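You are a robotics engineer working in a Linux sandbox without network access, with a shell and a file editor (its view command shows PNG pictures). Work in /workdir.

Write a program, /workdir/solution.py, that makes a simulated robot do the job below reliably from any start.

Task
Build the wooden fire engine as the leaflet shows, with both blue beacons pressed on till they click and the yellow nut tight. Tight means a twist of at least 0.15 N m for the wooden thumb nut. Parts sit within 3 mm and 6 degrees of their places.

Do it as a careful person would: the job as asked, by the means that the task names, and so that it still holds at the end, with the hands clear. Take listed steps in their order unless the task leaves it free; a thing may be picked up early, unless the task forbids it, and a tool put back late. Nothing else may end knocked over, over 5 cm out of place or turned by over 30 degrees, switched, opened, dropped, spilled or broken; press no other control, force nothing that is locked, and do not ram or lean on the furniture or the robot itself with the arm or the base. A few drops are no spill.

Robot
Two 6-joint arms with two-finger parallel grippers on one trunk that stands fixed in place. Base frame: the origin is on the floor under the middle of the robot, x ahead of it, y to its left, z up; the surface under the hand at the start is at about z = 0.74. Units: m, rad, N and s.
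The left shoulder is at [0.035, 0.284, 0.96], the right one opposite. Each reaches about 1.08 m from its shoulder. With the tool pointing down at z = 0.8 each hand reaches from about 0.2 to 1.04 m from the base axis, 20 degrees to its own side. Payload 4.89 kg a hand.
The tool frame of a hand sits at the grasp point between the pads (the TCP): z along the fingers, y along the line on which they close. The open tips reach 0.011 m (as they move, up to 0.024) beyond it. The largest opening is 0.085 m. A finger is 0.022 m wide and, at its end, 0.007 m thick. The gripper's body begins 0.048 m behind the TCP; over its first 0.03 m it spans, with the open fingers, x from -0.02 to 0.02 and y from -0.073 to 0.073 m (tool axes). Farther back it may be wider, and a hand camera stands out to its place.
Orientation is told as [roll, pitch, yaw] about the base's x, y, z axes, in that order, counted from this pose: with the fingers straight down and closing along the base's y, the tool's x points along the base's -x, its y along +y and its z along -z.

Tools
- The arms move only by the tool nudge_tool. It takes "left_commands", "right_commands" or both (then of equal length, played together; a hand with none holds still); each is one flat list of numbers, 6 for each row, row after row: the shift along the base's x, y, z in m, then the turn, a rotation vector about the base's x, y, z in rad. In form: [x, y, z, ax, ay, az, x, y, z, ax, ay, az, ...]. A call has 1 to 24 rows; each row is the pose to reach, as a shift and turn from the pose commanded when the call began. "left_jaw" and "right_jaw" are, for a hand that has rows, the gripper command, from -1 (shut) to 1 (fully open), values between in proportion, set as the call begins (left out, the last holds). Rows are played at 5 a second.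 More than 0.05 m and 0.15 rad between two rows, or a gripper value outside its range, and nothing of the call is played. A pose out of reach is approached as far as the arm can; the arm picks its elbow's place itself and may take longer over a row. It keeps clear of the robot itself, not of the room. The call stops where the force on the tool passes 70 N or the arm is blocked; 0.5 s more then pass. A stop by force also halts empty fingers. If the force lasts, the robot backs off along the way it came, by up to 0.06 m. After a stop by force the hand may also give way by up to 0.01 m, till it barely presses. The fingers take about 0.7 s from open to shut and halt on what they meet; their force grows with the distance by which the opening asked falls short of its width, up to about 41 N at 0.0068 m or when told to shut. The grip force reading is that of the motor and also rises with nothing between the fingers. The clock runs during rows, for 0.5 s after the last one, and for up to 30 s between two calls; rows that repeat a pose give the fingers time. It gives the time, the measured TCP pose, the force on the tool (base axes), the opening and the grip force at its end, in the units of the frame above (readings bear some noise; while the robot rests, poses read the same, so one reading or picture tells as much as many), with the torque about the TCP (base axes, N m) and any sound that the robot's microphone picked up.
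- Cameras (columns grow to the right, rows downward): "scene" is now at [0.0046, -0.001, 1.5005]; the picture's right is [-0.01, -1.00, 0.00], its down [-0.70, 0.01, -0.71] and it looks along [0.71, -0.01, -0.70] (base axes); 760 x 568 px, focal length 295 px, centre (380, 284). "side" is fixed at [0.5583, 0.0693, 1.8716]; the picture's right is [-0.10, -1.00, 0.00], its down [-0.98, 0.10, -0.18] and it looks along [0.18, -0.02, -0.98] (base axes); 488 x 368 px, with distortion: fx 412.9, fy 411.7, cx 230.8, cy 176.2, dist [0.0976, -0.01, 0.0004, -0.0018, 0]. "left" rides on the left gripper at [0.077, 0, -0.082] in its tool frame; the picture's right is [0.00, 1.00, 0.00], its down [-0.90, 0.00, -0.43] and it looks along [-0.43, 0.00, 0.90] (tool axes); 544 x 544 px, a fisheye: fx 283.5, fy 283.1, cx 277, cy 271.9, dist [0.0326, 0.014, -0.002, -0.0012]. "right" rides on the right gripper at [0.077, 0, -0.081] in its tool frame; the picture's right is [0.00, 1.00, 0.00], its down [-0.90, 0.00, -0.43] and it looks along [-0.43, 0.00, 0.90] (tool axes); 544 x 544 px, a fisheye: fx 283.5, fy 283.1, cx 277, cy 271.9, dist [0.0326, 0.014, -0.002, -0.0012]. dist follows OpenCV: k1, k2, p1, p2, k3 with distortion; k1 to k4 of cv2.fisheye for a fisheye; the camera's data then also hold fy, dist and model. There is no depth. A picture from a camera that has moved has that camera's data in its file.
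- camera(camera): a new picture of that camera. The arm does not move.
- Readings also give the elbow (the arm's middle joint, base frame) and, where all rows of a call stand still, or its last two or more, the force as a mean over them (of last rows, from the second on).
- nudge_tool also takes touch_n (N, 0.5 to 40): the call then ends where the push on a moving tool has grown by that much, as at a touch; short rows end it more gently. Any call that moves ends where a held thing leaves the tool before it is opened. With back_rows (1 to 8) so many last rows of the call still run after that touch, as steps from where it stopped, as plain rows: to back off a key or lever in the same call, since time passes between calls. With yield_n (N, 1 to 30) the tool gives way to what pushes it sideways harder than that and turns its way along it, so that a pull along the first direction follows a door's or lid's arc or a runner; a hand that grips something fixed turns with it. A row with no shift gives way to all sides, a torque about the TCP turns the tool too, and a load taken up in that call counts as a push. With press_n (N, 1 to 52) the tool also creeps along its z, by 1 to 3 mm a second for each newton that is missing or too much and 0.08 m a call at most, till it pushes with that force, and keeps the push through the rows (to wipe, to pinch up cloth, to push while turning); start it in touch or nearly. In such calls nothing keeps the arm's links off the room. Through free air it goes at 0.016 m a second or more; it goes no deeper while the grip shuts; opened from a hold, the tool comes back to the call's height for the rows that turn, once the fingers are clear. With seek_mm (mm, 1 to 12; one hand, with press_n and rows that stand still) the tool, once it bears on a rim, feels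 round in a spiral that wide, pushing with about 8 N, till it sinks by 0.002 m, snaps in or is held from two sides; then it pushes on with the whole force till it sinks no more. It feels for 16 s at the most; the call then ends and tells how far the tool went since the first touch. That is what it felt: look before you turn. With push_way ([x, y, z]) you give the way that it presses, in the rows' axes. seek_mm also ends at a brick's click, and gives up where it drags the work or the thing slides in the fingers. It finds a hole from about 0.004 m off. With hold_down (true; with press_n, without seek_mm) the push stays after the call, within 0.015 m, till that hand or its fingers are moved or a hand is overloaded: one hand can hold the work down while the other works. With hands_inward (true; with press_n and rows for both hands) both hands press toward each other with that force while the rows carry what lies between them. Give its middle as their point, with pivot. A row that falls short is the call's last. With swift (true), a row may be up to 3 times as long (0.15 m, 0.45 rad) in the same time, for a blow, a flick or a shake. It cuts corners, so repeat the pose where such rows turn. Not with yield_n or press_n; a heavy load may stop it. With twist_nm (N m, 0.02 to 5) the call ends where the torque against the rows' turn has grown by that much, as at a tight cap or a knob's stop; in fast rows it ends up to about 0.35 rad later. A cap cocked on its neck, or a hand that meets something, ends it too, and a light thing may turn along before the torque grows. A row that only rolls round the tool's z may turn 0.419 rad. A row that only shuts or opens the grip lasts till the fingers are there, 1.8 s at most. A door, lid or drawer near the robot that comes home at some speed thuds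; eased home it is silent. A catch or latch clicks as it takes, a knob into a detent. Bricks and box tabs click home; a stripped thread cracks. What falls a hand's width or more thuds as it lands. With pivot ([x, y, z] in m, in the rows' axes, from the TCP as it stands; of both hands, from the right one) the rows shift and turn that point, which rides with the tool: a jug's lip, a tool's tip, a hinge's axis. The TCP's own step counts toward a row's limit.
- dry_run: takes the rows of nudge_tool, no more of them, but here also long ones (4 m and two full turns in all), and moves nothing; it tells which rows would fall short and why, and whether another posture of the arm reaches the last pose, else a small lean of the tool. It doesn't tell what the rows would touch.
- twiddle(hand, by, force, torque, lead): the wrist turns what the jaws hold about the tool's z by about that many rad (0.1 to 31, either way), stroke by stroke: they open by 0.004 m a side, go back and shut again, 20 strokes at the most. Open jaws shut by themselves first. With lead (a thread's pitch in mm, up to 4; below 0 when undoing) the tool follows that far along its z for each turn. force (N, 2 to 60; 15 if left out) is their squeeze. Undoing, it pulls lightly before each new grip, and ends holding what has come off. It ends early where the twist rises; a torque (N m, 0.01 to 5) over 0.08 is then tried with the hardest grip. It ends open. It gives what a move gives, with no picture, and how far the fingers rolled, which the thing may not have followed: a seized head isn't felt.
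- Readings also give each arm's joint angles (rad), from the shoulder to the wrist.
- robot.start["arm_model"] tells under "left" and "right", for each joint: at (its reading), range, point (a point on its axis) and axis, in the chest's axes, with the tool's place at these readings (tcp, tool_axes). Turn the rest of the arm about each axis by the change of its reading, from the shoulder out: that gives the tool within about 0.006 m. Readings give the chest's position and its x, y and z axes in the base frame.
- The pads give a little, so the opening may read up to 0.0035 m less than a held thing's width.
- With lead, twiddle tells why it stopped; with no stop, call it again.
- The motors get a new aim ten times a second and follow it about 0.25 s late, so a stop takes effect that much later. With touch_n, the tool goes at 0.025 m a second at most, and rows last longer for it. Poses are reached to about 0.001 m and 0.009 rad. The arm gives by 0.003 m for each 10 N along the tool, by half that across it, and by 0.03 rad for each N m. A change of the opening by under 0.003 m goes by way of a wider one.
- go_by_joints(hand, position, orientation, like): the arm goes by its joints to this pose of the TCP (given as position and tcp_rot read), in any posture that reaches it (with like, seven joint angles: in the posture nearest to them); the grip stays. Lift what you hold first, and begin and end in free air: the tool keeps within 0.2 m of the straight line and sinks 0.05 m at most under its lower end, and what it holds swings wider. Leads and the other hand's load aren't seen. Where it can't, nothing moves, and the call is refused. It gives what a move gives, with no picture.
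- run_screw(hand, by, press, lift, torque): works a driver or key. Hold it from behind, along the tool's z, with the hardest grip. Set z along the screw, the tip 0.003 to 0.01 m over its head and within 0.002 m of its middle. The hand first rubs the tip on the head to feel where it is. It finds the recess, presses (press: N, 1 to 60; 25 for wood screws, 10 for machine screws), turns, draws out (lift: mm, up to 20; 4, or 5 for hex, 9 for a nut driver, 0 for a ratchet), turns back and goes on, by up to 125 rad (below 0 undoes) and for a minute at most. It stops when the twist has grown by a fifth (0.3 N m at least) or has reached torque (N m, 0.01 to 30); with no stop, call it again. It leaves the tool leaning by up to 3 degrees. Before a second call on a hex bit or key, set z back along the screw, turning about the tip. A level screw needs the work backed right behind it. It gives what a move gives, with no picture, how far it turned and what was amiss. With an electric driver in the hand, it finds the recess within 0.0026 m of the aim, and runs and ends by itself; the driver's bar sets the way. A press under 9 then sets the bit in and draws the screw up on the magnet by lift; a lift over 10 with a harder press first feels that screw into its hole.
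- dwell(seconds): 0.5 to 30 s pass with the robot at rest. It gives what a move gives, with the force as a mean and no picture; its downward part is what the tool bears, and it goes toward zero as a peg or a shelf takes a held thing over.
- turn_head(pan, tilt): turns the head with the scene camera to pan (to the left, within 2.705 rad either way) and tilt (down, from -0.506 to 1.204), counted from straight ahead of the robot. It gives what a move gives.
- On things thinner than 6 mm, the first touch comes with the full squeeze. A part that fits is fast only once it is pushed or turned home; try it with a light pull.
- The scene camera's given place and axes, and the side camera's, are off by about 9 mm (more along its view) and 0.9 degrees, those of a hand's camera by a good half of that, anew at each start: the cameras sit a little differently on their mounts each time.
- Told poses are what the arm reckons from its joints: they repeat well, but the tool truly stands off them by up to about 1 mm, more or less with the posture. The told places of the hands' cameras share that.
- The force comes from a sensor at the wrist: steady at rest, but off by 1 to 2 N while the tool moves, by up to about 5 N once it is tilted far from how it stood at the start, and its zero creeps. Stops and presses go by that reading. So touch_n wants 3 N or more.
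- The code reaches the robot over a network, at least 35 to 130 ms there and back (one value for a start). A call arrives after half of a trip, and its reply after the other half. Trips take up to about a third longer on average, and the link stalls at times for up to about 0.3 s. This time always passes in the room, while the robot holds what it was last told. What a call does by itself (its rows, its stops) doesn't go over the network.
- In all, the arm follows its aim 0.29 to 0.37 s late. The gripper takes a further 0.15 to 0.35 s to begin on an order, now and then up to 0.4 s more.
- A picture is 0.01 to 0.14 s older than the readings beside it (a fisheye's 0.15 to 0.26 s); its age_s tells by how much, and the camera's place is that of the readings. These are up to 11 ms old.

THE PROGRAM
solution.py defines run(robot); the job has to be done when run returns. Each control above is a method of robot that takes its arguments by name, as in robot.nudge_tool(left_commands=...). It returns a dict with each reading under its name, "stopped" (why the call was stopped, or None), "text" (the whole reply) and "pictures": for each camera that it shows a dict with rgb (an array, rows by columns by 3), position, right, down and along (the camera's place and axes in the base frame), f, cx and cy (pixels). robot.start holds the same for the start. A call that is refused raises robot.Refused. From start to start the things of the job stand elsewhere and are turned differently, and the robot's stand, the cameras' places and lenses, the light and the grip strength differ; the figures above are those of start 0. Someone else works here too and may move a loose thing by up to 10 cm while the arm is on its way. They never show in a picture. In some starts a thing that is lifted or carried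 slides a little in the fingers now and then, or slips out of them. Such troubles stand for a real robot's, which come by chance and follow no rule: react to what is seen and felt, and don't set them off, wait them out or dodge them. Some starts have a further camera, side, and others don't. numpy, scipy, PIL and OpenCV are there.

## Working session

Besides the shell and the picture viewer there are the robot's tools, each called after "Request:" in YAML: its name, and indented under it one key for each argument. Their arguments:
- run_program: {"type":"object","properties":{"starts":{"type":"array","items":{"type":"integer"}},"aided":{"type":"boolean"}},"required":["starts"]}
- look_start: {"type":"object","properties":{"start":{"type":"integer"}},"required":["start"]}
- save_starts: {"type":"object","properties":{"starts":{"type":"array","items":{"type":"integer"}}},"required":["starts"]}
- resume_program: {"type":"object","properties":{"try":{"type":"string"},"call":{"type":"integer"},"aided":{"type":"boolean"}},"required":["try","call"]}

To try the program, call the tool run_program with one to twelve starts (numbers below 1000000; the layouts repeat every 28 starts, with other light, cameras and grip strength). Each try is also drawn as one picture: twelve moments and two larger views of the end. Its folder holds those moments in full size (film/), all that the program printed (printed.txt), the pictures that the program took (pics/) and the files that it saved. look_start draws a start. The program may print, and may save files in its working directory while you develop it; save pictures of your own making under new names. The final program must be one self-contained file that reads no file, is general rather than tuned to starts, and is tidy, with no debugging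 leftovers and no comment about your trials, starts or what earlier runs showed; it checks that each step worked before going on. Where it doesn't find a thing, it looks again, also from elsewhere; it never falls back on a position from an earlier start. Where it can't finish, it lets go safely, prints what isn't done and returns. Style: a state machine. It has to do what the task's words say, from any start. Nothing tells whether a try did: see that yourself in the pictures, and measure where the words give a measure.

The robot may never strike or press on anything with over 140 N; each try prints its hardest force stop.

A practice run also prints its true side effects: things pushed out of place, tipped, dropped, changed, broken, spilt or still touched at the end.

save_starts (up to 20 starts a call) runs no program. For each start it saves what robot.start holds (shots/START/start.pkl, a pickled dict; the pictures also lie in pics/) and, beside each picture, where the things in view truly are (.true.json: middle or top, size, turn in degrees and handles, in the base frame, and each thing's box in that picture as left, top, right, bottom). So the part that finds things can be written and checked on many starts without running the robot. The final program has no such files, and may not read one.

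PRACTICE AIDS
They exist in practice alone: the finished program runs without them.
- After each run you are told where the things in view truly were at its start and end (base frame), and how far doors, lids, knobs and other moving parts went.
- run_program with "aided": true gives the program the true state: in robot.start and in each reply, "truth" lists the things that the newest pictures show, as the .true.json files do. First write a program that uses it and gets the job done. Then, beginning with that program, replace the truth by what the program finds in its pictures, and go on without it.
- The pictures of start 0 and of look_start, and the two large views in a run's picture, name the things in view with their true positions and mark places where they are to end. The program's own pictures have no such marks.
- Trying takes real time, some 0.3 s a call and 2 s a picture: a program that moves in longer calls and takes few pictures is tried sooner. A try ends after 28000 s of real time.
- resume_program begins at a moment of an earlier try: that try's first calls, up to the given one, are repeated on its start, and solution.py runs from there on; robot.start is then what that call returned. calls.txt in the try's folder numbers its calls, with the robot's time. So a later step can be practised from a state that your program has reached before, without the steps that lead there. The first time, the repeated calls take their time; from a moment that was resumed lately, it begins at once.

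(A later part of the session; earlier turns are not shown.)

```bash
cd /workdir && cat src/g_builder.py
```

```text
# ----------------------------------------------------------------------------------------- the state machine

State = enum.Enum("State", "SURVEY SEARCH CHOOSE APPROACH GRASP CARRY ALIGN LOWER RELEASE CHECK PRESS SCREW "
                           "SET_DOWN TOW RECOVER INSPECT FINISH")

# Where pictures are taken with the left hand: the TCP's place, its leans inward and forward, and its yaw. The right
# hand mirrors them.
SWEEP = (((0.76, 0.52, 1.0), 0, 0, 0), ((0.78, 0.30, 0.99), 0, 0, 1.1), ((0.80, 0.10, 1.0), 0, 0, -0.2),
         ((0.86, 0.24, 0.99), 0, 0, -1.57), ((0.88, 0.08, 1.0), 0, 0.3, -2.9), ((0.96, 0.32, 1.0), 0, 0.35, -2.8),
         ((0.97, 0.56, 1.0), 0, 0.35, -2.6))
CLOSE_UPS = (((-0.01, 0.12, 0.18), 0.12, 0.3, -3.0), ((0, 0.1, 0.18), 0.12, 0.3, -1.57),
             ((-0.02, 0.1, 0.18), 0.08, 0.2, 0))  # counted from the engine
PARKED = (0.5, 0.5, 1.08)

SIDE_PUSH, CLICK_PUSH = 0.6, 9.0  # N: a part is off centre; the most that a beacon is pressed with
HEAVIEST = 2.5                    # N: a part that weighs more is caught on something
BEARING, TIGHTENED = 0.06, 0.16   # N m: the nut has come down on the ladder; it is tight
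PROOF = 0.12                      # N m: by how much a run of the noisy readings has to exceed that in all
FEELERS = [0 * UP] * 2 + [spin(k * 2 * np.pi / 5)[:, 1] * 2.2 * MM for k in range(5)]  # offsets to try in turn
MOST_SETBACKS = 12  # for one step


class PartLost(Exception):
    """The part has left the fingers."""


class Builder:
    """Each state has a method of its name that does its work, checks the outcome and returns the next state."""

    def __init__(self, robot):
        self.rig, self.world = Rig(robot), World()
        self.hand = HANDS[1]     # the hand at work; the other one is parked
        self.job = None          # the transfer under way
        self.seating = False     # whether it ends on the engine
        self.held = None         # the part's pose in the tool frame while it is held
        self.seat = None         # the pose on the engine that it is bound for
        self.misses = 0          # how often it has missed its dowel since it was picked up
        self.seen = None         # the pose in which the last check found the part
        self.doubts = []         # places where something isn't as believed
        self.searched = False    # whether the surroundings have just been looked over
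        self.amiss = []          # the steps that the last look doesn't bear out
        self.setbacks = Counter()

    def run(self):
        state = State.SURVEY
        state = getattr(self, "resume", state)  # DEV
        while state:
            trace_state(self, state)  # DEV
            try:
                state = getattr(self, state.name.lower())()
            except PartLost:
                state = State.RECOVER
            except Exception as error:
                log(__import__("traceback").format_exc())  # DEV
                onward = State.SEARCH if self.world.engine else State.SURVEY
                state = None if state is State.FINISH else self.setback(f"{state.name} failed: {error!r}", onward)

    @property
    def step(self):
        return STEPS[self.world.built]

    @property
    def tool(self):
        return self.rig.tool(self.hand)

    @property
    def load(self):
        return self.job.thing if self.held else None

    @property
    def body(self):
        """All that rides with the tool."""
        return laden(self.job.grasp.width, self.load.shape, self.held) if self.held else EMPTY_HAND

    def setback(self, what, state):
        """Notes that something went wrong; goes on to the state unless that has happened too often."""
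        print(f"step {self.world.built + 1}: {what}")
        log("SETBACK", what)  # DEV
        self.setbacks[self.world.built] += 1
        return state if self.setbacks[self.world.built] <= MOST_SETBACKS else State.FINISH

    # Moving

    def play(self, poses, **options):
        stopped = self.rig.play(self.hand, poses, **options)
        if self.held and self.rig.width(self.hand) < self.job.grasp.width - 5 * MM:
            raise PartLost
        return stopped

    def grips(self, width):
        """Whether the fingers have halted on something of that width."""
        return -4 * MM < self.rig.width(self.hand) - width < 3 * MM

    def move(self, pose, pace=0.04, rest=2, **options):
        """Goes straight to the pose, by pace a row, and rests there for some rows."""
        return self.play(between(self.hand, self.tool, pose, pace) + [pose] * rest, **options)

    def travel(self, pose, **options):
        """Goes over everything to the pose, and tells whether it got there."""
        way = route(self.hand, self.tool, pose, self.body, self.world.space(self.load), bool(self.held))
        return bool(way) and not self.play(way + way[-1:] * 2, **options)

    def park(self):
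        pose = Pose(np.multiply(PARKED, (1, SIDE[self.hand], 1)), DOWN)
        if not self.travel(pose):
            self.move(leant_into_reach(self.hand, self.tool.raised(pose.p[2] - self.tool.p[2])), touch_n=15)
            self.move(pose)

    def use(self, hand):
        if hand != self.hand:
            self.park()
            self.hand = hand

    def feel(self, pose):
        """Goes to a pose close by and tells the wrench at rest."""
        self.play([pose] * 5)
        return self.rig.wrench(self.hand)

    # Looking

    def look(self):
        view = self.rig.look(self.hand)
        if self.held:
            before = self.held  # DEV
            self.held = sight_load(view, self.load.shape, self.held)
            report_hand(self, before)  # DEV
            view.fingers = Solids.join([view.fingers, self.load.shape.solids.at(view.tool @ self.held)])
        return view

    def tour(self, stops, origin=0):
        """Views from the stops, with both hands unless one holds a part."""
        views = []
        for hand in [self.hand] if self.held else [self.hand, OTHER[self.hand]]:
            self.use(hand)
            for place, cant, lean, yaw in stops:
                axes = tool_axes(-cant * SIDE[hand], -lean, yaw * SIDE[hand])
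                if self.travel(Pose(origin + np.multiply(place, (1, SIDE[hand], 1)), axes)):
                    views.append(self.look())
        return views

    def look_round(self, point):
        """Views of a place on the table from several sides."""
        if not self.held and SIDE[self.hand] * point[1] < 0:
            self.use(OTHER[self.hand])
        poses = outlooks(self.hand, np.r_[point[:2], TABLE], self.body, self.world.space(self.load))
        return [self.look() for pose in poses if self.travel(pose)]

    # States

    def survey(self):
        """Finds the chassis, calibrates the hand cameras on it and finds all else."""
        self.use(OTHER[self.hand])
        self.rig.mounts.update(self.rig.told_mounts)
        world, views = self.world, self.tour(SWEEP)
        chassis = find_large(Plan(views, [], cell=5 * MM), engine_shape(0), 3)
        if chassis is None:
            return self.setback("the chassis isn't to be seen", State.SURVEY)
        views += self.tour(CLOSE_UPS, chassis.pose.p)
        calibrate(views, chassis)
        ratings = [rate([view], chassis, []) for view in views if plainly_shown(view, chassis, [])]
        log("chassis", np.round(ratings, 2))  # DEV
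        if len(ratings) < 4 or np.percentile(ratings, 15) < SURE:
            return self.setback("the pictures of the chassis don't agree", State.SURVEY)
        world.engine = chassis
        world.find_fixtures(views)
        world.loose = find_parts(views, world.missing(), world.things())
        adjust(views, [chassis, *world.loose], (4, 2.5, 2))
        world.mark_table()
        report_survey(self)  # DEV
        return State.SEARCH if world.missing() else State.CHOOSE

    def search(self):
        """Brings the beliefs up to date: round a doubtful place, else all over the table."""
        world = self.world
        place = self.doubts.pop() if self.doubts else None
        views = self.tour(SWEEP) if place is None else self.look_round(place)
        area = WORK_AREA if place is None else place[:2] + [[-0.22], [0.22]]
        lost, engine_found = world.forget_moved(views), world.find_engine(views, area)
        self.searched = True
        if views and engine_found and world.missing(self.load):
            sought = not self.held and self.step.shape in world.missing()
            if sought and world.seated(nearest_views(views, world.engine)):
                return State.CHECK
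            world.find_missing(views, area, self.load, lost)
        report_survey(self)  # DEV
        if self.doubts or (place is not None and (world.missing(self.load) or not engine_found)):
            return State.SEARCH
        if not engine_found:
            return self.setback("the engine isn't to be seen", State.SEARCH)
        return State.CARRY if self.held else State.CHOOSE

    def choose(self):
        """Plans the next transfer."""
        if self.rig.clicks < len(self.world.beacons()):
            return State.PRESS
        if self.world.built == len(STEPS):
            return State.INSPECT
        if all(thing.shape is not self.step.shape for thing in self.world.loose):
            return self.setback(f"the {self.step.shape.name} isn't to be seen", State.CHECK)
        self.job, self.seating = self.world.next_job()
        if self.job is None:
            self.doubts += [thing.middle for thing in self.world.loose if thing.shape is self.step.shape]
            return self.setback(f"no hand gets at the {self.step.shape.name}", State.SEARCH)
        report_job(self)  # DEV
        return State.TOW if self.job.thing is self.world.engine else State.APPROACH

    def approach(self):
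        """Goes over the part and makes sure that it and its neighbours still lie as believed."""
        world, job, part = self.world, self.job, self.job.thing
        self.use(job.hand)
        part.pose = job.source
        if not self.travel((part.pose @ job.grasp.start).raised(part.height + 0.025), width=job.opening):
            return self.setback(f"no way to the {part.shape.name}", State.SEARCH)
        views = [self.look()]
        keep(views[0], "hover", part, world.things(part))  # DEV
        near = [thing for thing in (world.engine, *world.loose)
                if thing is not part and thing.solids.gap(part.middle[None], 0.15) < 0.15]
        moved = [] if self.searched else world.gone(views, near)
        if not world.track(views, part) and not self.searched:
            moved = [part]
        self.searched = False
        if moved:
            self.doubts.append(moved[0].middle)
            return self.setback(f"the {moved[0].shape.name} isn't where it was", State.SEARCH)
        shift = job.source.step_to(part.pose)
        if np.linalg.norm(shift[:3]) > 4 * MM or abs(shift[5]) > 0.1:
            return self.setback(f"the {part.shape.name} has shifted", State.CHOOSE)
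        return State.GRASP

    def grasp(self):
        """Comes down round the part, shuts the fingers and lifts it."""
        job, part = self.job, self.job.thing
        pick, planned = settled(part) @ job.grasp.start, job.grasp.tool.inverse()
        over = leant_into_reach(self.hand, pick.raised(part.height + 0.015))
        self.move(over)
        self.move(pick, 0.003, touch_n=4)
        if np.linalg.norm(self.tool.p - pick.p) < 3 * MM:
            tare = self.feel(pick)
            self.play([self.tool] * 5, width=0)
            if self.grips(job.grasp.width):
                self.held, self.misses = squared(self.tool.inverse() @ pick @ planned, planned), 0
                self.world.loose.remove(part)
                if job.slide.any():
                    self.move(pick.shifted(job.slide), 0.005, 0)
                self.move(pick.shifted(job.slide).raised(0.008 if part.propped else 0.025), 0.01, 4)
                log("  weight %.1f" % (tare - self.rig.wrench(self.hand))[2])  # DEV
                if (tare - self.rig.wrench(self.hand))[2] < HEAVIEST:
                    return State.CARRY if self.seating else State.SET_DOWN
                self.move(pick, 0.004, touch_n=12)
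                self.held = None
                self.world.loose.append(part)
            self.play([self.tool] * 5, width=max(job.opening, self.rig.width(self.hand) + 4 * MM))
        self.move(over, 0.01)
        self.doubts.append(part.middle)
        return self.setback(f"no proper hold on the {part.shape.name}", State.SEARCH)

    def carry(self):
        """Takes the part to a place from which its dowels can be seen."""
        world, sink = self.world, self.step.entries.max()
        goal = world.goal_for(self.hand, self.job, self.held, world.seats(), sink)
        if goal:
            self.seat = world.engine.pose.inverse() @ goal
            entry = goal.raised(sink + 5 * MM) @ self.held.inverse()
            tips = world.engine.pose(self.step.tips)
            if self.travel(lookout(self.hand, entry, self.body, tips, world.engine, world.space())):
                return State.ALIGN
        return self.setback(f"the {self.load.shape.name} can't get to its seat as it is held", State.SET_DOWN)

    def align(self):
        """Sets the part just over its dowels, by sight."""
        world, rise = self.world, self.step.entries.max() + 5 * MM
        views = [self.look()]
        keep(views[-1], "lookout", Thing(self.load.shape, self.tool @ self.held), world.things())  # DEV
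        if not world.track(views, world.engine):
            self.doubts.append(world.engine.middle)
            return self.setback("the engine isn't where it was", State.SEARCH)
        if not self.travel((world.guided(views) @ self.seat).raised(rise) @ self.held.inverse(), touch_n=6):
            return self.setback("no way to the seat", State.SET_DOWN)
        views.append(self.look())
        keep(views[-1], "entry", Thing(self.load.shape, self.tool @ self.held), world.things())  # DEV
        goal = world.guided(views) @ self.seat.shifted(FEELERS[self.misses])
        entry = goal.raised(rise - 2 * MM) @ self.held.inverse()
        for _ in range(3):
            self.move(entry)
            log("  entry error", self.tool.step_to(entry) * 1000)  # DEV
            if np.linalg.norm((self.tool.p - entry.p)[:2]) < 0.6 * MM:
                break
        return State.LOWER

    def height(self):
        """How high the held part is over its seat."""
        return (self.tool @ self.held).p[2] - TABLE - self.seat.p[2]

    def give_way(self, tare):
        """Yields to what pushes the part sideways or twists it, and tells the upward push that is left."""
        met = self.step.entries > min(self.height() - 2 * MM, self.step.entries.max() - MM)
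        point = self.world.engine.pose(self.step.tips[met].mean(0))
        point[2] = (self.tool @ self.held).p[2]
        for attempt in range(3):
            push, twist = self.rig.contact(self.hand, point, tare)
            part, way = self.tool @ self.held, unit(push * (1, 1, 0))
            log("  h %.1f" % (self.height() * 1000) if not attempt else "    gave", push, "%.2f" % twist)  # DEV
            if attempt == 2 or self.height() < self.step.perch + MM or self.clicked():
                break
            if attempt == 0 and met.sum() > 1 and abs(twist) > 0.04:
                self.feel(self.tool.swung(np.radians(0.5) * np.sign(twist), point))
            elif np.linalg.norm(push[:2]) < SIDE_PUSH:
                break
            elif (part.p - self.world.engine.pose(self.seat.p)) @ way < 4 * MM:
                self.feel(self.tool.shifted(way * MM))
            else:  # the push lasts, so the part has tipped between the pads and binds on the dowel
                self.feel(self.tool.swung(np.radians(0.6), point, np.cross(way, UP)))
                self.held = self.tool.inverse() @ part
        return push[2]

    def clicked(self):
        """Whether the part in hand is a beacon that has just clicked on."""
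        return self.step.shape is BEACON and self.rig.clicks > len(self.world.beacons())

    def lower(self):
        """Feels the part down to its seat, by single millimetres where it meets a dowel."""
        step = self.step
        levels = np.r_[step.entries, step.perch, -0.01]
        overhang = np.linalg.norm((self.world.engine.pose(step.tips) - self.tool.p)[:, :2], axis=1).max()
        most = 1.3 if overhang > 0.035 else 2.2  # a harder push would swivel the part between the pads
        tare = self.feel(self.tool)
        for _ in range(50):
            clear = self.height() - levels[levels < self.height() + 2.5 * MM].max()
            if clear > 4 * MM and not self.move(self.tool.raised(2 * MM - clear), 0.002, 0, touch_n=4):
                wrench = self.feel(self.tool)
            else:
                wrench = self.feel(self.tool.raised(-MM))
            if np.linalg.norm((wrench - tare)[3:]) < 0.035 and np.linalg.norm((wrench - tare)[:3]) < 0.8:
                tare[:3] = wrench[:3]
            presses = step.shape is BEACON and self.height() < step.entries[0] - 3 * MM
            if self.give_way(tare) > (CLICK_PUSH if presses else most) or self.clicked() or self.height() < -5 * MM:
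                break
        report_lower(self)  # DEV
        upside_down = step.shape is NUT and self.height() < step.perch - 5 * MM  # then its thread doesn't catch
        seated = self.height() < (step.perch + 1.5 * MM if step.perch else step.entries.min() - 5 * MM)
        if self.clicked() or (seated and not upside_down):
            return State.RELEASE
        self.move(self.tool.raised(step.entries.max() + 6 * MM - self.height()), 0.004)
        if upside_down:
            self.held = self.held @ rests(NUT)[-1]
            return self.setback("the nut is upside down", State.SET_DOWN)
        self.misses += 1
        if self.misses < len(FEELERS):
            return State.CARRY
        return self.setback(f"the {self.load.shape.name} won't go on", State.SET_DOWN)

    def withdraw(self, opening):
        """Opens the fingers and takes them up clear of the engine."""
        self.held = None
        self.play([self.tool] * 4, width=opening)
        self.move(leant_into_reach(self.hand, self.tool.raised(self.step.entries.max() + 0.012)), 0.012, 0)
        self.move(leant_into_reach(self.hand, self.tool.raised(0.03)), 0.015)

    def release(self):
        """Lets go of the seated part."""
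        self.withdraw(self.job.grasp.width + LET_GO)
        return State.CHECK

    def check(self):
        """Makes sure by sight that the part is on its seat."""
        world, step, views = self.world, self.step, [self.look()]
        report_check(self, views)  # DEV
        place = world.engine.pose(step.seat.p)
        self.seen = world.seated(views) or world.seated(self.look_round(place))
        if not self.seen:
            self.doubts.append(place)
            return self.setback(f"the {step.shape.name} isn't on its seat", State.SEARCH)
        if step.shape is NUT and not world.tight:
            return State.SCREW
        world.advance()
        return State.CHOOSE

    def press(self):
        """Presses the beacons home with the shut finger tips."""
        for top in self.world.beacons():
            self.use(min(HANDS, key=lambda hand: posture(hand, top, DOWN)[0]))
            R = leant_into_reach(self.hand, Pose(top + 0.05 * UP, DOWN)).R
            pose = Pose(top - tip_reach(0) * R[:, 2], R)
            if self.rig.clicks < len(self.world.beacons()) and self.travel(pose.raised(0.02), width=0):
                self.move(pose.raised(-6 * MM), MM, 0, touch_n=CLICK_PUSH)
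                self.move(self.tool.raised(0.02), 0.004)
        if self.rig.clicks < len(self.world.beacons()):
            return self.setback("a beacon hasn't clicked", State.CHOOSE)
        return State.CHOOSE

    def screw(self):
        """Turns the nut by one stroke: briskly while it runs free, notch by notch once it bears. A light press on it
        keeps the engine from turning along."""
        world, opening = self.world, NUT.size[0] + 0.014
        axis = world.engine.pose(self.step.seat.p)
        hand, poses = stroke(Pose(axis, spin(self.seen.yaw)), world.space())
        self.use(hand or self.hand)
        if not hand or not self.travel(leant_into_reach(hand, poses[0].raised(0.035)), width=opening):
            return self.setback("no hand gets at the nut", State.CHECK)
        self.move(poses[0], 0.004, touch_n=5)
        if np.linalg.norm(self.tool.p - poses[0].p) > 3 * MM:
            self.withdraw(opening)
            return self.setback("the fingers don't go round the nut", State.CHECK)
        tare, twists, k, sink, excess = self.feel(poses[0]), [], 0, MM, 0.0
        stopped = self.play([self.tool] * 5, width=0)
        while abs(self.rig.width(hand) - NUT.size[0]) < 4.5 * MM:
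            self.feel(poses[k].raised(-sink))
            push, twist = self.rig.contact(hand, axis + 0.01 * UP, tare)
            log("  notch", k, push, "%.3f" % twist)  # DEV
            twists.append(twist)
            sink += MM * (push[2] < (4 if twist > BEARING else 1.5)) - MM * (push[2] > 9)
            excess = max(excess + twist - TIGHTENED, 0)
            world.tight = excess > PROOF
            if world.tight or k + 2 >= len(poses) or sum(twist > BEARING for twist in twists) >= 16:
                break
            brisk = not stopped and max(twists[-3:]) < BEARING
            notches = range(k + 2, len(poses), 2)[:18] if brisk else [k + 1]
            stopped = self.play([poses[notch].raised(-sink) for notch in notches], twist_nm=BEARING + 0.02)
            k = min(notches, key=lambda notch: np.linalg.norm(self.tool.step_to(poses[notch])[3:]))
        world.turned += k * NOTCH
        BRIEF.append("T%.2f" % ([0] + twists)[-1])  # DEV
        self.withdraw(opening)
        if not world.tight and (k + 2 < len(poses) or world.turned * PITCH / (2 * np.pi) > 2 * self.step.perch):
            return self.setback("the nut doesn't come tight", State.CHECK)
        return State.CHECK

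    def set_down(self):
        """Puts the held part on a free stretch of the table, or else back where it came from."""
        world, job, part = self.world, self.job, self.load
        part.pose = self.tool @ self.held
        spots, costs = world.spots(part, rest_of(part))
        goal = (not self.seating and world.goal_for(self.hand, job, self.held, [job.goal])
                or world.goal_for(self.hand, job, self.held, spots, surcharge=costs))
        tool = goal @ self.held.inverse() if goal else (job.source @ job.grasp.start).shifted(job.slide)
        part.pose = tool @ self.held
        if self.travel(tool.raised(part.height + 0.012)):
            self.move(tool.raised(8 * MM), 0.005, 0, touch_n=5)
        self.move(self.tool.raised(tool.p[2] - self.tool.p[2] - 3 * MM), 0.0015, 0, touch_n=3)
        part.pose, part.propped = self.tool @ self.held, False
        part.pose, self.held = settled(part), None
        world.loose.append(part)
        self.play([self.tool] * 4, width=self.job.grasp.width + LET_GO)
        self.move(self.tool.raised(0.035), 0.012, 0)
        self.doubts += [thing.middle for thing in world.loose if thing.propped]  # they may have leant on it
        return State.SEARCH if self.doubts else State.CHOOSE

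    def tow(self):
        """Slides the engine away from a part that has fallen close by it."""
        job, engine = self.job, self.world.engine
        grip = job.source @ job.grasp.tool
        self.use(job.hand)
        if (self.travel(grip.raised(0.05), width=job.opening) and self.world.track([self.look()], engine)
                and not self.move(grip, 0.003, touch_n=4)):
            self.play([grip] * 5, width=0)
            if self.grips(job.grasp.width):
                self.move(grip.shifted(job.slide), 0.004, touch_n=12)
                engine.pose = engine.pose.shifted((self.tool.p - grip.p) * (1, 1, 0))
            self.play([self.tool] * 5, width=job.opening)
        self.move(leant_into_reach(self.hand, self.tool.raised(0.04)), 0.01)
        self.doubts.append(engine.middle)
        return self.setback(f"the engine was in the way of the {self.step.shape.name}", State.SEARCH)

    def recover(self):
        """After a part has slipped out of the fingers. Over its dowels, it may have dropped into place."""
        place, self.held = self.tool.p, None
        self.move(leant_into_reach(self.hand, self.tool.raised(0.03)), 0.01, width=self.job.opening)
        what = f"the {self.job.thing.shape.name} slipped out of the fingers"
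        if self.seating and np.linalg.norm((place - self.world.engine.pose(self.step.seat.p))[:2]) < 0.05:
            return self.setback(what, State.CHECK)
        self.doubts.append(place)
        return self.setback(what, State.SEARCH)

    def inspect(self):
        """Looks the finished engine over from both sides, as far as its parts show."""
        world = self.world
        views = self.tour(CLOSE_UPS, world.engine.pose.p + 0.02 * UP)
        world.track(views, world.engine)
        parts = [Thing(step.shape, world.engine.pose @ step.seat) for step in STEPS]
        for step, part in zip(STEPS, parts):
            good = [view for view in views if plainly_shown(view, part, [p for p in parts if p is not part])]
            log("  inspect", step.shape.name, len(good))  # DEV
            if good and not world.on_seat(good, step):
                self.amiss.append(step)
        for view in views: keep(view, "final%d" % views.index(view), world.engine, world.things())  # DEV
        return State.FINISH

    def finish(self):
        """Lets go safely, clears the hands and tells what is left undone."""
        if self.held:
            self.set_down()
        self.park()
        undone = [step.shape.name for step in (*self.amiss, *STEPS[self.world.built:])]
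        print("Not in place: " + ", ".join(undone) if undone else "The fire engine is built.")


def run(robot):
    Builder(robot).run()
```

```bash
cd /workdir && cat src/e_world.py; cat src/f_rig.py
```

```text
# --------------------------------------------------------------------------------------- what is on the table

EASY = 3.5  # a transfer that costs no more than this is taken without a look for a better way


class World:
    """Where everything is believed to be, and what follows from that."""

    def __init__(self):
        self.built = 0        # how many of the steps are done
        self.engine = None    # the chassis with what is on it
        self.fixtures = []    # the leaflet and the carton
        self.loose = []       # the parts that lie on the table
        self.table = None     # the corners of a stretch that is known to be table
        self.turned = 0.0     # how far the nut has been turned
        self.tight = False    # whether it is tight

    def things(self, without=None):
        return [thing for thing in (self.engine, *self.fixtures, *self.loose) if thing and thing is not without]

    def space(self, without=None):
        return Space(self.things(without))

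    def missing(self, in_hand=None):
        """The shapes that are still needed and whose places aren't known."""
        known = Counter(thing.shape for thing in (*self.loose, in_hand) if thing)
        return list((Counter(step.shape for step in STEPS[self.built:]) - known).elements())

    def beacons(self):
        """The tops of the beacons that have been put on."""
        return [self.engine.pose(step.seat(UP * BEACON.size[2])) for step in STEPS[:self.built] if step.shape is BEACON]

    def advance(self):
        self.built += 1
        self.engine.shape = engine_shape(self.built)

    def find_fixtures(self, views):
        behind = np.array([[self.engine.pose.p[0], WORK_AREA[0, 1]], WORK_AREA[1] + (0.06, 0)])
        plan = Plan(views, [self.engine], behind, 5 * MM)
        self.fixtures = [thing for thing in (find_large(plan, LEAFLET, 6), find_large(plan, CARTON, 8)) if thing]

    def mark_table(self):
        points = np.vstack([thing.pose(thing.shape.cloud) for thing in (self.engine, *self.loose)])
        self.table = cv2.convexHull((points[:, :2] / MM).astype(np.float32))

    def track(self, views, thing, screens=()):
        """Follows a thing that may have shifted a little on the table. False if the views don't show it there.

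        screens: further things that may hide some of it.
        """
        others, anchor = [*self.things(thing), *screens], settled(thing)
        trial, prior = Thing(thing.shape, anchor), ANYHOW if thing.propped else ON_TABLE
        fit(views, trial, others, prior)
        moved = Thing(thing.shape, slide(views, trial, others, 0.012, 0.0015)[1])
        fit(views, moved, others, prior, anchor=anchor)
        ratings = [rate(views, trial, others), rate(views, moved, others) - 0.05]
        log("  track", thing.shape.name, np.round(ratings, 2), thing.pose.step_to(trial.pose) * 1000)  # DEV
        if max(ratings) < SURE:
            return False
        pose = (trial, moved)[np.argmax(ratings)].pose
        thing.pose = pose if thing.shape.turns or anchor.tilt > 0.01 else Pose(pose.p, anchor.R)
        return True

    def gone(self, views, things):
        """Those of the things that the views ought to show and don't."""
        lost = []
        for thing in things:
            good = [view for view in nearest_views(views, thing) if plainly_shown(view, thing, self.things(thing))]
            if good and not self.track(good, thing):
                lost.append(thing)
        return lost

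    def find_engine(self, views, area):
        """Finds the engine in the area if it has moved, and tells whether its place is known."""
        if not self.gone(views, [self.engine]):
            return True
        before = self.engine
        self.engine = find_large(Plan(views, self.things(before), area, 5 * MM), before.shape, 3)
        if self.engine and self.track(nearest_views(views, self.engine), self.engine):
            return True
        self.engine = before
        return False

    def forget_moved(self, views):
        """Drops the loose parts that aren't where they were, and returns them."""
        lost = self.gone(views, self.loose)
        self.loose = [thing for thing in self.loose if thing not in lost]
        return lost

    def find_missing(self, views, area, in_hand, lost):
        """Finds in the area what is missing. A lost part may only be hidden under the one that is wanted next."""
        self.take_in(views, find_parts(views, self.missing(in_hand), self.things(), area, fallen=True))
        wanted = STEPS[self.built].shape
        if wanted in self.missing(in_hand) and (stray := find_stray(views, wanted, self.things(), area)):
            self.take_in(views, [stray])
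            self.loose += [thing for thing in lost
                           if thing.shape in self.missing(in_hand) and gap_between(stray, thing, 0.01) < 0.01]

    def take_in(self, views, found):
        for thing in found:
            flip = rests(thing.shape)[-1] if upside_down(views, thing, self.things()) else UPRIGHT
            thing.pose = plainest(thing.shape, thing.pose @ flip)
            self.loose.append(thing)

    def guided(self, views):
        """The engine's pose, trimmed so that the next step's dowels are just where the views show them."""
        guides = Thing(STEPS[self.built].guides, self.engine.pose)
        stack = [Thing(step.shape, self.engine.pose @ step.seat.raised(-2 * MM)) for step in STEPS[:self.built]]
        fit(views, guides, stack, stiffness((0.3, 0.3, 0.1), (0.01, 0.01, 0.1)), (3, 2))
        log("  guides", (guides.pose(STEPS[self.built].tips) - self.engine.pose(STEPS[self.built].tips)).ravel() * 1000, "z %.1f" % ((self.engine.pose.p[2] - TABLE) * 1000), [len(v.trace(guides, v.blockers(stack)).points) for v in views], "%.2f" % agreement(views, guides, stack)[0])  # DEV
        centre, R = STEPS[self.built].tips.mean(0), spin(guides.pose.yaw)
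        return Pose(guides.pose(centre) - R @ centre, R)

    def on_seat(self, views, step, height=0.0):
        """The pose of the step's part if the views show it at that height over its seat, else None."""
        others = [Thing(other.shape, self.engine.pose @ other.seat.raised(-2 * MM))
                  for other in STEPS[:self.built] if other is not step]
        seat = self.engine.pose @ step.seat.raised(height)
        part = Thing(step.shape, seat)
        if step.shape is NUT:
            seat = part.pose = slide(views, part, others, MM, MM, np.radians(np.arange(0, 60, 3)))[1]
        fit(views, part, others, stiffness((1, 1, 1), (0.5, 0.5, 2)))
        error = seat.step_to(part.pose)
        log("  on seat", step.shape.name, error * 1000, np.round(agreement(views, part, others), 2))  # DEV
        in_place = np.linalg.norm(error[:3]) < 3 * MM and np.linalg.norm(error[3:]) < np.radians(6)
        return part.pose if in_place and rate(views, part, others) > SURE else None

    def seated(self, views):
        """Follows the engine, and tells the pose of the next step's part if it is on it, else None."""
        step = STEPS[self.built]
        heights = [0 if self.tight else max(step.perch - self.turned * PITCH / (2 * np.pi), 0)]
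        if self.turned and not self.tight:
            heights += [step.perch, step.perch / 2, 0]
        expected = Thing(step.shape, self.engine.pose @ step.seat.raised(heights[0]))
        if views and self.track(views, self.engine, [expected]):
            return next(filter(None, (self.on_seat(views, step, height) for height in heights)), None)
        return None

    def goal_for(self, hand, job, held, goals, sink=0.03, surcharge=0.0):
        """The best of the goals for the job's part as it is now held, or None."""
        if not goals:
            return None
        grasp = job.grasp._replace(tool=held.inverse())
        costs = strains(hand, goals, [grasp.tool], sink)[0] + surcharge
        costs += [0.5 * abs(wrap(goal.yaw - job.goal.yaw)) for goal in goals]
        return best_goal(hand, grasp, goals, costs, sink, self.space())[1]

    def seats(self):
        """The poses in which the next step's part sits right."""
        step = STEPS[self.built]
        return [self.engine.pose @ step.seat @ turn for turn in symmetries(step.shape)]

    def spots(self, thing, rest=UPRIGHT):
        """Poses for the thing on free stretches of the table, and a cost for each. Cheapest are those between the
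        robot and the engine, which both hands reach with ease."""
        grid = level_grid(WORK_AREA, 0.02, TABLE).reshape(-1, 3)
        inside = np.array([cv2.pointPolygonTest(self.table, tuple(point[:2] / MM), True) * MM for point in grid])
        grid = grid[inside > (np.abs(rest.R[:2]) @ thing.shape.size).max() / 2 - 0.01]
        handy = self.engine.pose.p * (1, 0.5, 1) - (0.16, 0, 0)
        taken = cKDTree(self.space(thing).points[::3, :2])
        rim = rest(thing.shape.edges[::len(thing.shape.edges) // 24, :3])
        count = 8 if thing.shape.turns in (1, 2) else 12
        poses, costs = [], []
        for R in (spin(self.engine.pose.yaw + 2 * np.pi * k / count) for k in range(count)):
            room = taken.query((grid[:, None] + rim @ R.T)[..., :2], distance_upper_bound=0.08)[0].min(1)
            cost = 3 * ramp(room, 0.075, 0.018) + np.linalg.norm(grid - handy, axis=1) / 0.25
            cost[room < 0.018] = np.inf
            for _ in range(5):
                if cost.min(initial=np.inf) < np.inf:
                    place = grid[cost.argmin()]
                    poses.append(Pose(place, R) @ rest)
                    costs.append(cost.min())
                    cost[np.linalg.norm(grid - place, axis=1) < 0.08] = np.inf
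        return poses, np.array(costs) - min(costs, default=0)

    def to_seat(self, thing):
        return plan_transfer(thing, self.space(thing), self.seats(), STEPS[self.built].entries.max(), exact=True)

    def to_spot(self, thing, rest=UPRIGHT):
        poses, costs = self.spots(thing, rest)
        return plan_transfer(thing, self.space(thing), poses, surcharge=costs)

    def detour(self, mover, part, rest=UPRIGHT):
        """A transfer that leaves the mover in that rest on a free spot, after which the part gets to its seat; and
        before it the cost of that way."""
        home, best, last = (mover.pose, mover.propped), (np.inf, None), mover is part and rest is UPRIGHT
        poses, costs = self.spots(mover, rest)
        for _ in range(3 if mover is part else 1):
            job = plan_transfer(mover, self.space(mover), poses, surcharge=costs)
            if job is None:
                break
            mover.pose, mover.propped = job.goal, False
            onward = self.to_seat(part)
            further = onward.cost if onward else np.inf if last else self.detour(part, part)[0] + 1
            mover.pose, mover.propped = home
            own = job.cost - costs[poses.index(job.goal)]
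            best = min(best, (max(own, further) + 1, job), key=lambda option: option[0])
            if further < max(own, EASY - 1):
                break
            costs += [np.array_equal(pose.p, job.goal.p) + 2 * np.array_equal(pose.R, job.goal.R) for pose in poses]
        return best

    def tow(self, part):
        """The shortest tow of the engine after which a part that lies close by it can be picked up, or None."""
        if gap_between(part, self.engine, 0.1) >= 0.1:
            return None
        grid = itertools.product(np.arange(-6, 7) * 0.03, np.arange(-5, 6) * 0.02, [0])
        shifts = [shift for shift in np.array(list(grid)) @ spin(self.engine.pose.yaw).T if shift[0] < 0.045]
        space, flat = self.space(self.engine), Thing(part.shape, settled(Thing(part.shape, part.pose)))
        for shift in sorted(shifts, key=np.linalg.norm)[1:]:
            towed = Thing(self.engine.shape, self.engine.pose.shifted(shift))
            job = gap_between(part, towed, 0.02) > 0.015 and plan_tow(self.engine, shift, space)
            if job and plan_transfer(flat, Space([towed, *self.fixtures]), most=EASY / 2):
                return job
        return None

    def clearing(self, part, reach):
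        """A transfer that takes a loose thing within that reach of the part away from it, or None."""
        gaps = {thing: gap_between(part, thing, reach) for thing in self.loose if thing is not part}
        for thing in sorted(gaps, key=gaps.get):
            if gaps[thing] < reach and (job := self.to_spot(thing, rest_of(thing))):
                return job
        return None

    def shut_in(self):
        """The parts that would be hard to pick up once the next step is done, and are less so now."""
        grown = Thing(engine_shape(self.built + 1), self.engine.pose)
        needed = [step.shape for step in STEPS[self.built + 1:]]
        for thing in self.loose:
            if thing.shape in needed and grown.solids.gap(thing.middle[None], 0.25) < 0.25:
                now, later = Space([self.engine, *self.fixtures]), Space([grown, *self.fixtures])
                job = not plan_transfer(thing, later, most=EASY) and plan_transfer(thing, now)
                if job and not plan_transfer(thing, later, most=job.cost + 0.5):
                    yield thing

    def next_job(self):
        """The transfer that serves the next step best, or None; and whether it ends on the engine."""
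        parts = [thing for thing in self.loose if thing.shape is STEPS[self.built].shape]
        parts = [part for part in parts if part.propped] or parts
        for thing in self.shut_in():
            if thing in parts and len(parts) > 1:
                parts = [thing]
            elif job := self.to_spot(thing):
                return job, False
        options = [(np.inf, None, False)] + [(job.cost, job, True) for job in map(self.to_seat, parts) if job]
        detours = [(part, part, UPRIGHT) for part in parts]
        detours += [(part, part, rest) for part in parts for rest in side_rests(part.shape)
                    if rest_of(part) is not UPRIGHT]
        detours += [(thing, part, rest_of(thing)) for part in parts for thing in self.loose
                    if thing is not part and gap_between(part, thing, 0.05) < 0.05]
        for detour in detours:
            if min(option[0] for option in options) > EASY:
                options.append((*self.detour(*detour), False))
        _, job, seating = min(options, key=lambda option: option[0])
        return job or self.clearing(parts[0], 3 * MM) or self.tow(parts[0]) or self.clearing(parts[0], 0.05), seating


# ------------------------------------------------------------------------------------------------- the robot

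class Rig:
    """The robot's controls and readings, in terms of poses."""

    def __init__(self, robot):
        self.robot, self.state = robot, robot.start
        self.clicks = 0  # how many beacons have been heard to click on and not to come off
        self.told_mounts = {}
        for hand in HANDS:
            picture = robot.start["pictures"].get(hand) or robot.camera(camera=hand)["pictures"][hand]
            axes = rotation(rotvec(np.c_[picture["right"], picture["down"], picture["along"]]))
            self.told_mounts[hand] = self.tool(hand).inverse() @ Pose(picture["position"], axes)
        self.mounts = dict(self.told_mounts)

    def tool(self, hand):
        turn = Rotation.from_euler("xyz", self.state[hand + "_tcp_rot"]).as_matrix()
        return Pose(self.state[hand + "_position"], turn @ DOWN)

    def width(self, hand):
        return self.state[hand + "_width"]

    def sensor(self, hand):
        return self.tool(hand)(-0.14 * UP)

    def wrench(self, hand):
        """The mean force on the tool, and the torque about the sensor."""
        force, lever_arm = self.state[hand + "_contact_force"], self.tool(hand).p - self.sensor(hand)
        torque = self.state[hand + "_ft_torque"] + np.cross(lever_arm, force)
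        return np.r_[self.state.get(hand + "_mean force", force), torque]

    def contact(self, hand, point, tare):
        """The force at the point and the twist about the vertical that explain the wrench beyond the tare.

        The sensor's torques are far steadier than its forces, and weigh more.
        """
        effects = np.c_[np.eye(4)[:, :3], np.vstack([np.cross(point - self.sensor(hand), np.eye(3)), UP])]
        weights = np.repeat([1, 30], 3)
        found = np.linalg.lstsq((effects * weights).T, (self.wrench(hand) - tare) * weights, rcond=None)[0]
        return found[:3], found[3]

    def listen(self, reply):
        heard = str(reply.get("heard"))
        self.clicks += heard.count("snap") - heard.count("pop")
        return reply

    def play(self, hand, poses, width=None, **options):
        """Runs through the tool poses, and returns why it stopped short or None."""
        if width is not None:
            options[hand + "_jaw"] = float(np.clip(2 * width / WIDEST - 1, -1, 1))
        for k in range(0, len(poses), 24):
            rows = np.array([self.tool(hand).step_to(pose) for pose in poses[k:k + 24]])
            rows[:, :3] = rows[:, :3].round(3)  # the arm takes its aim in whole mm
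            self.state = self.listen(self.robot.nudge_tool(**{hand + "_commands": rows.ravel().tolist()}, **options))
            if self.state["stopped"]:
                break
        return self.state["stopped"]

    def look(self, hand):
        picture = self.listen(self.robot.camera(camera=hand))["pictures"][hand]
        return View(picture, hand, self.tool(hand), self.width(hand), self.mounts)
```

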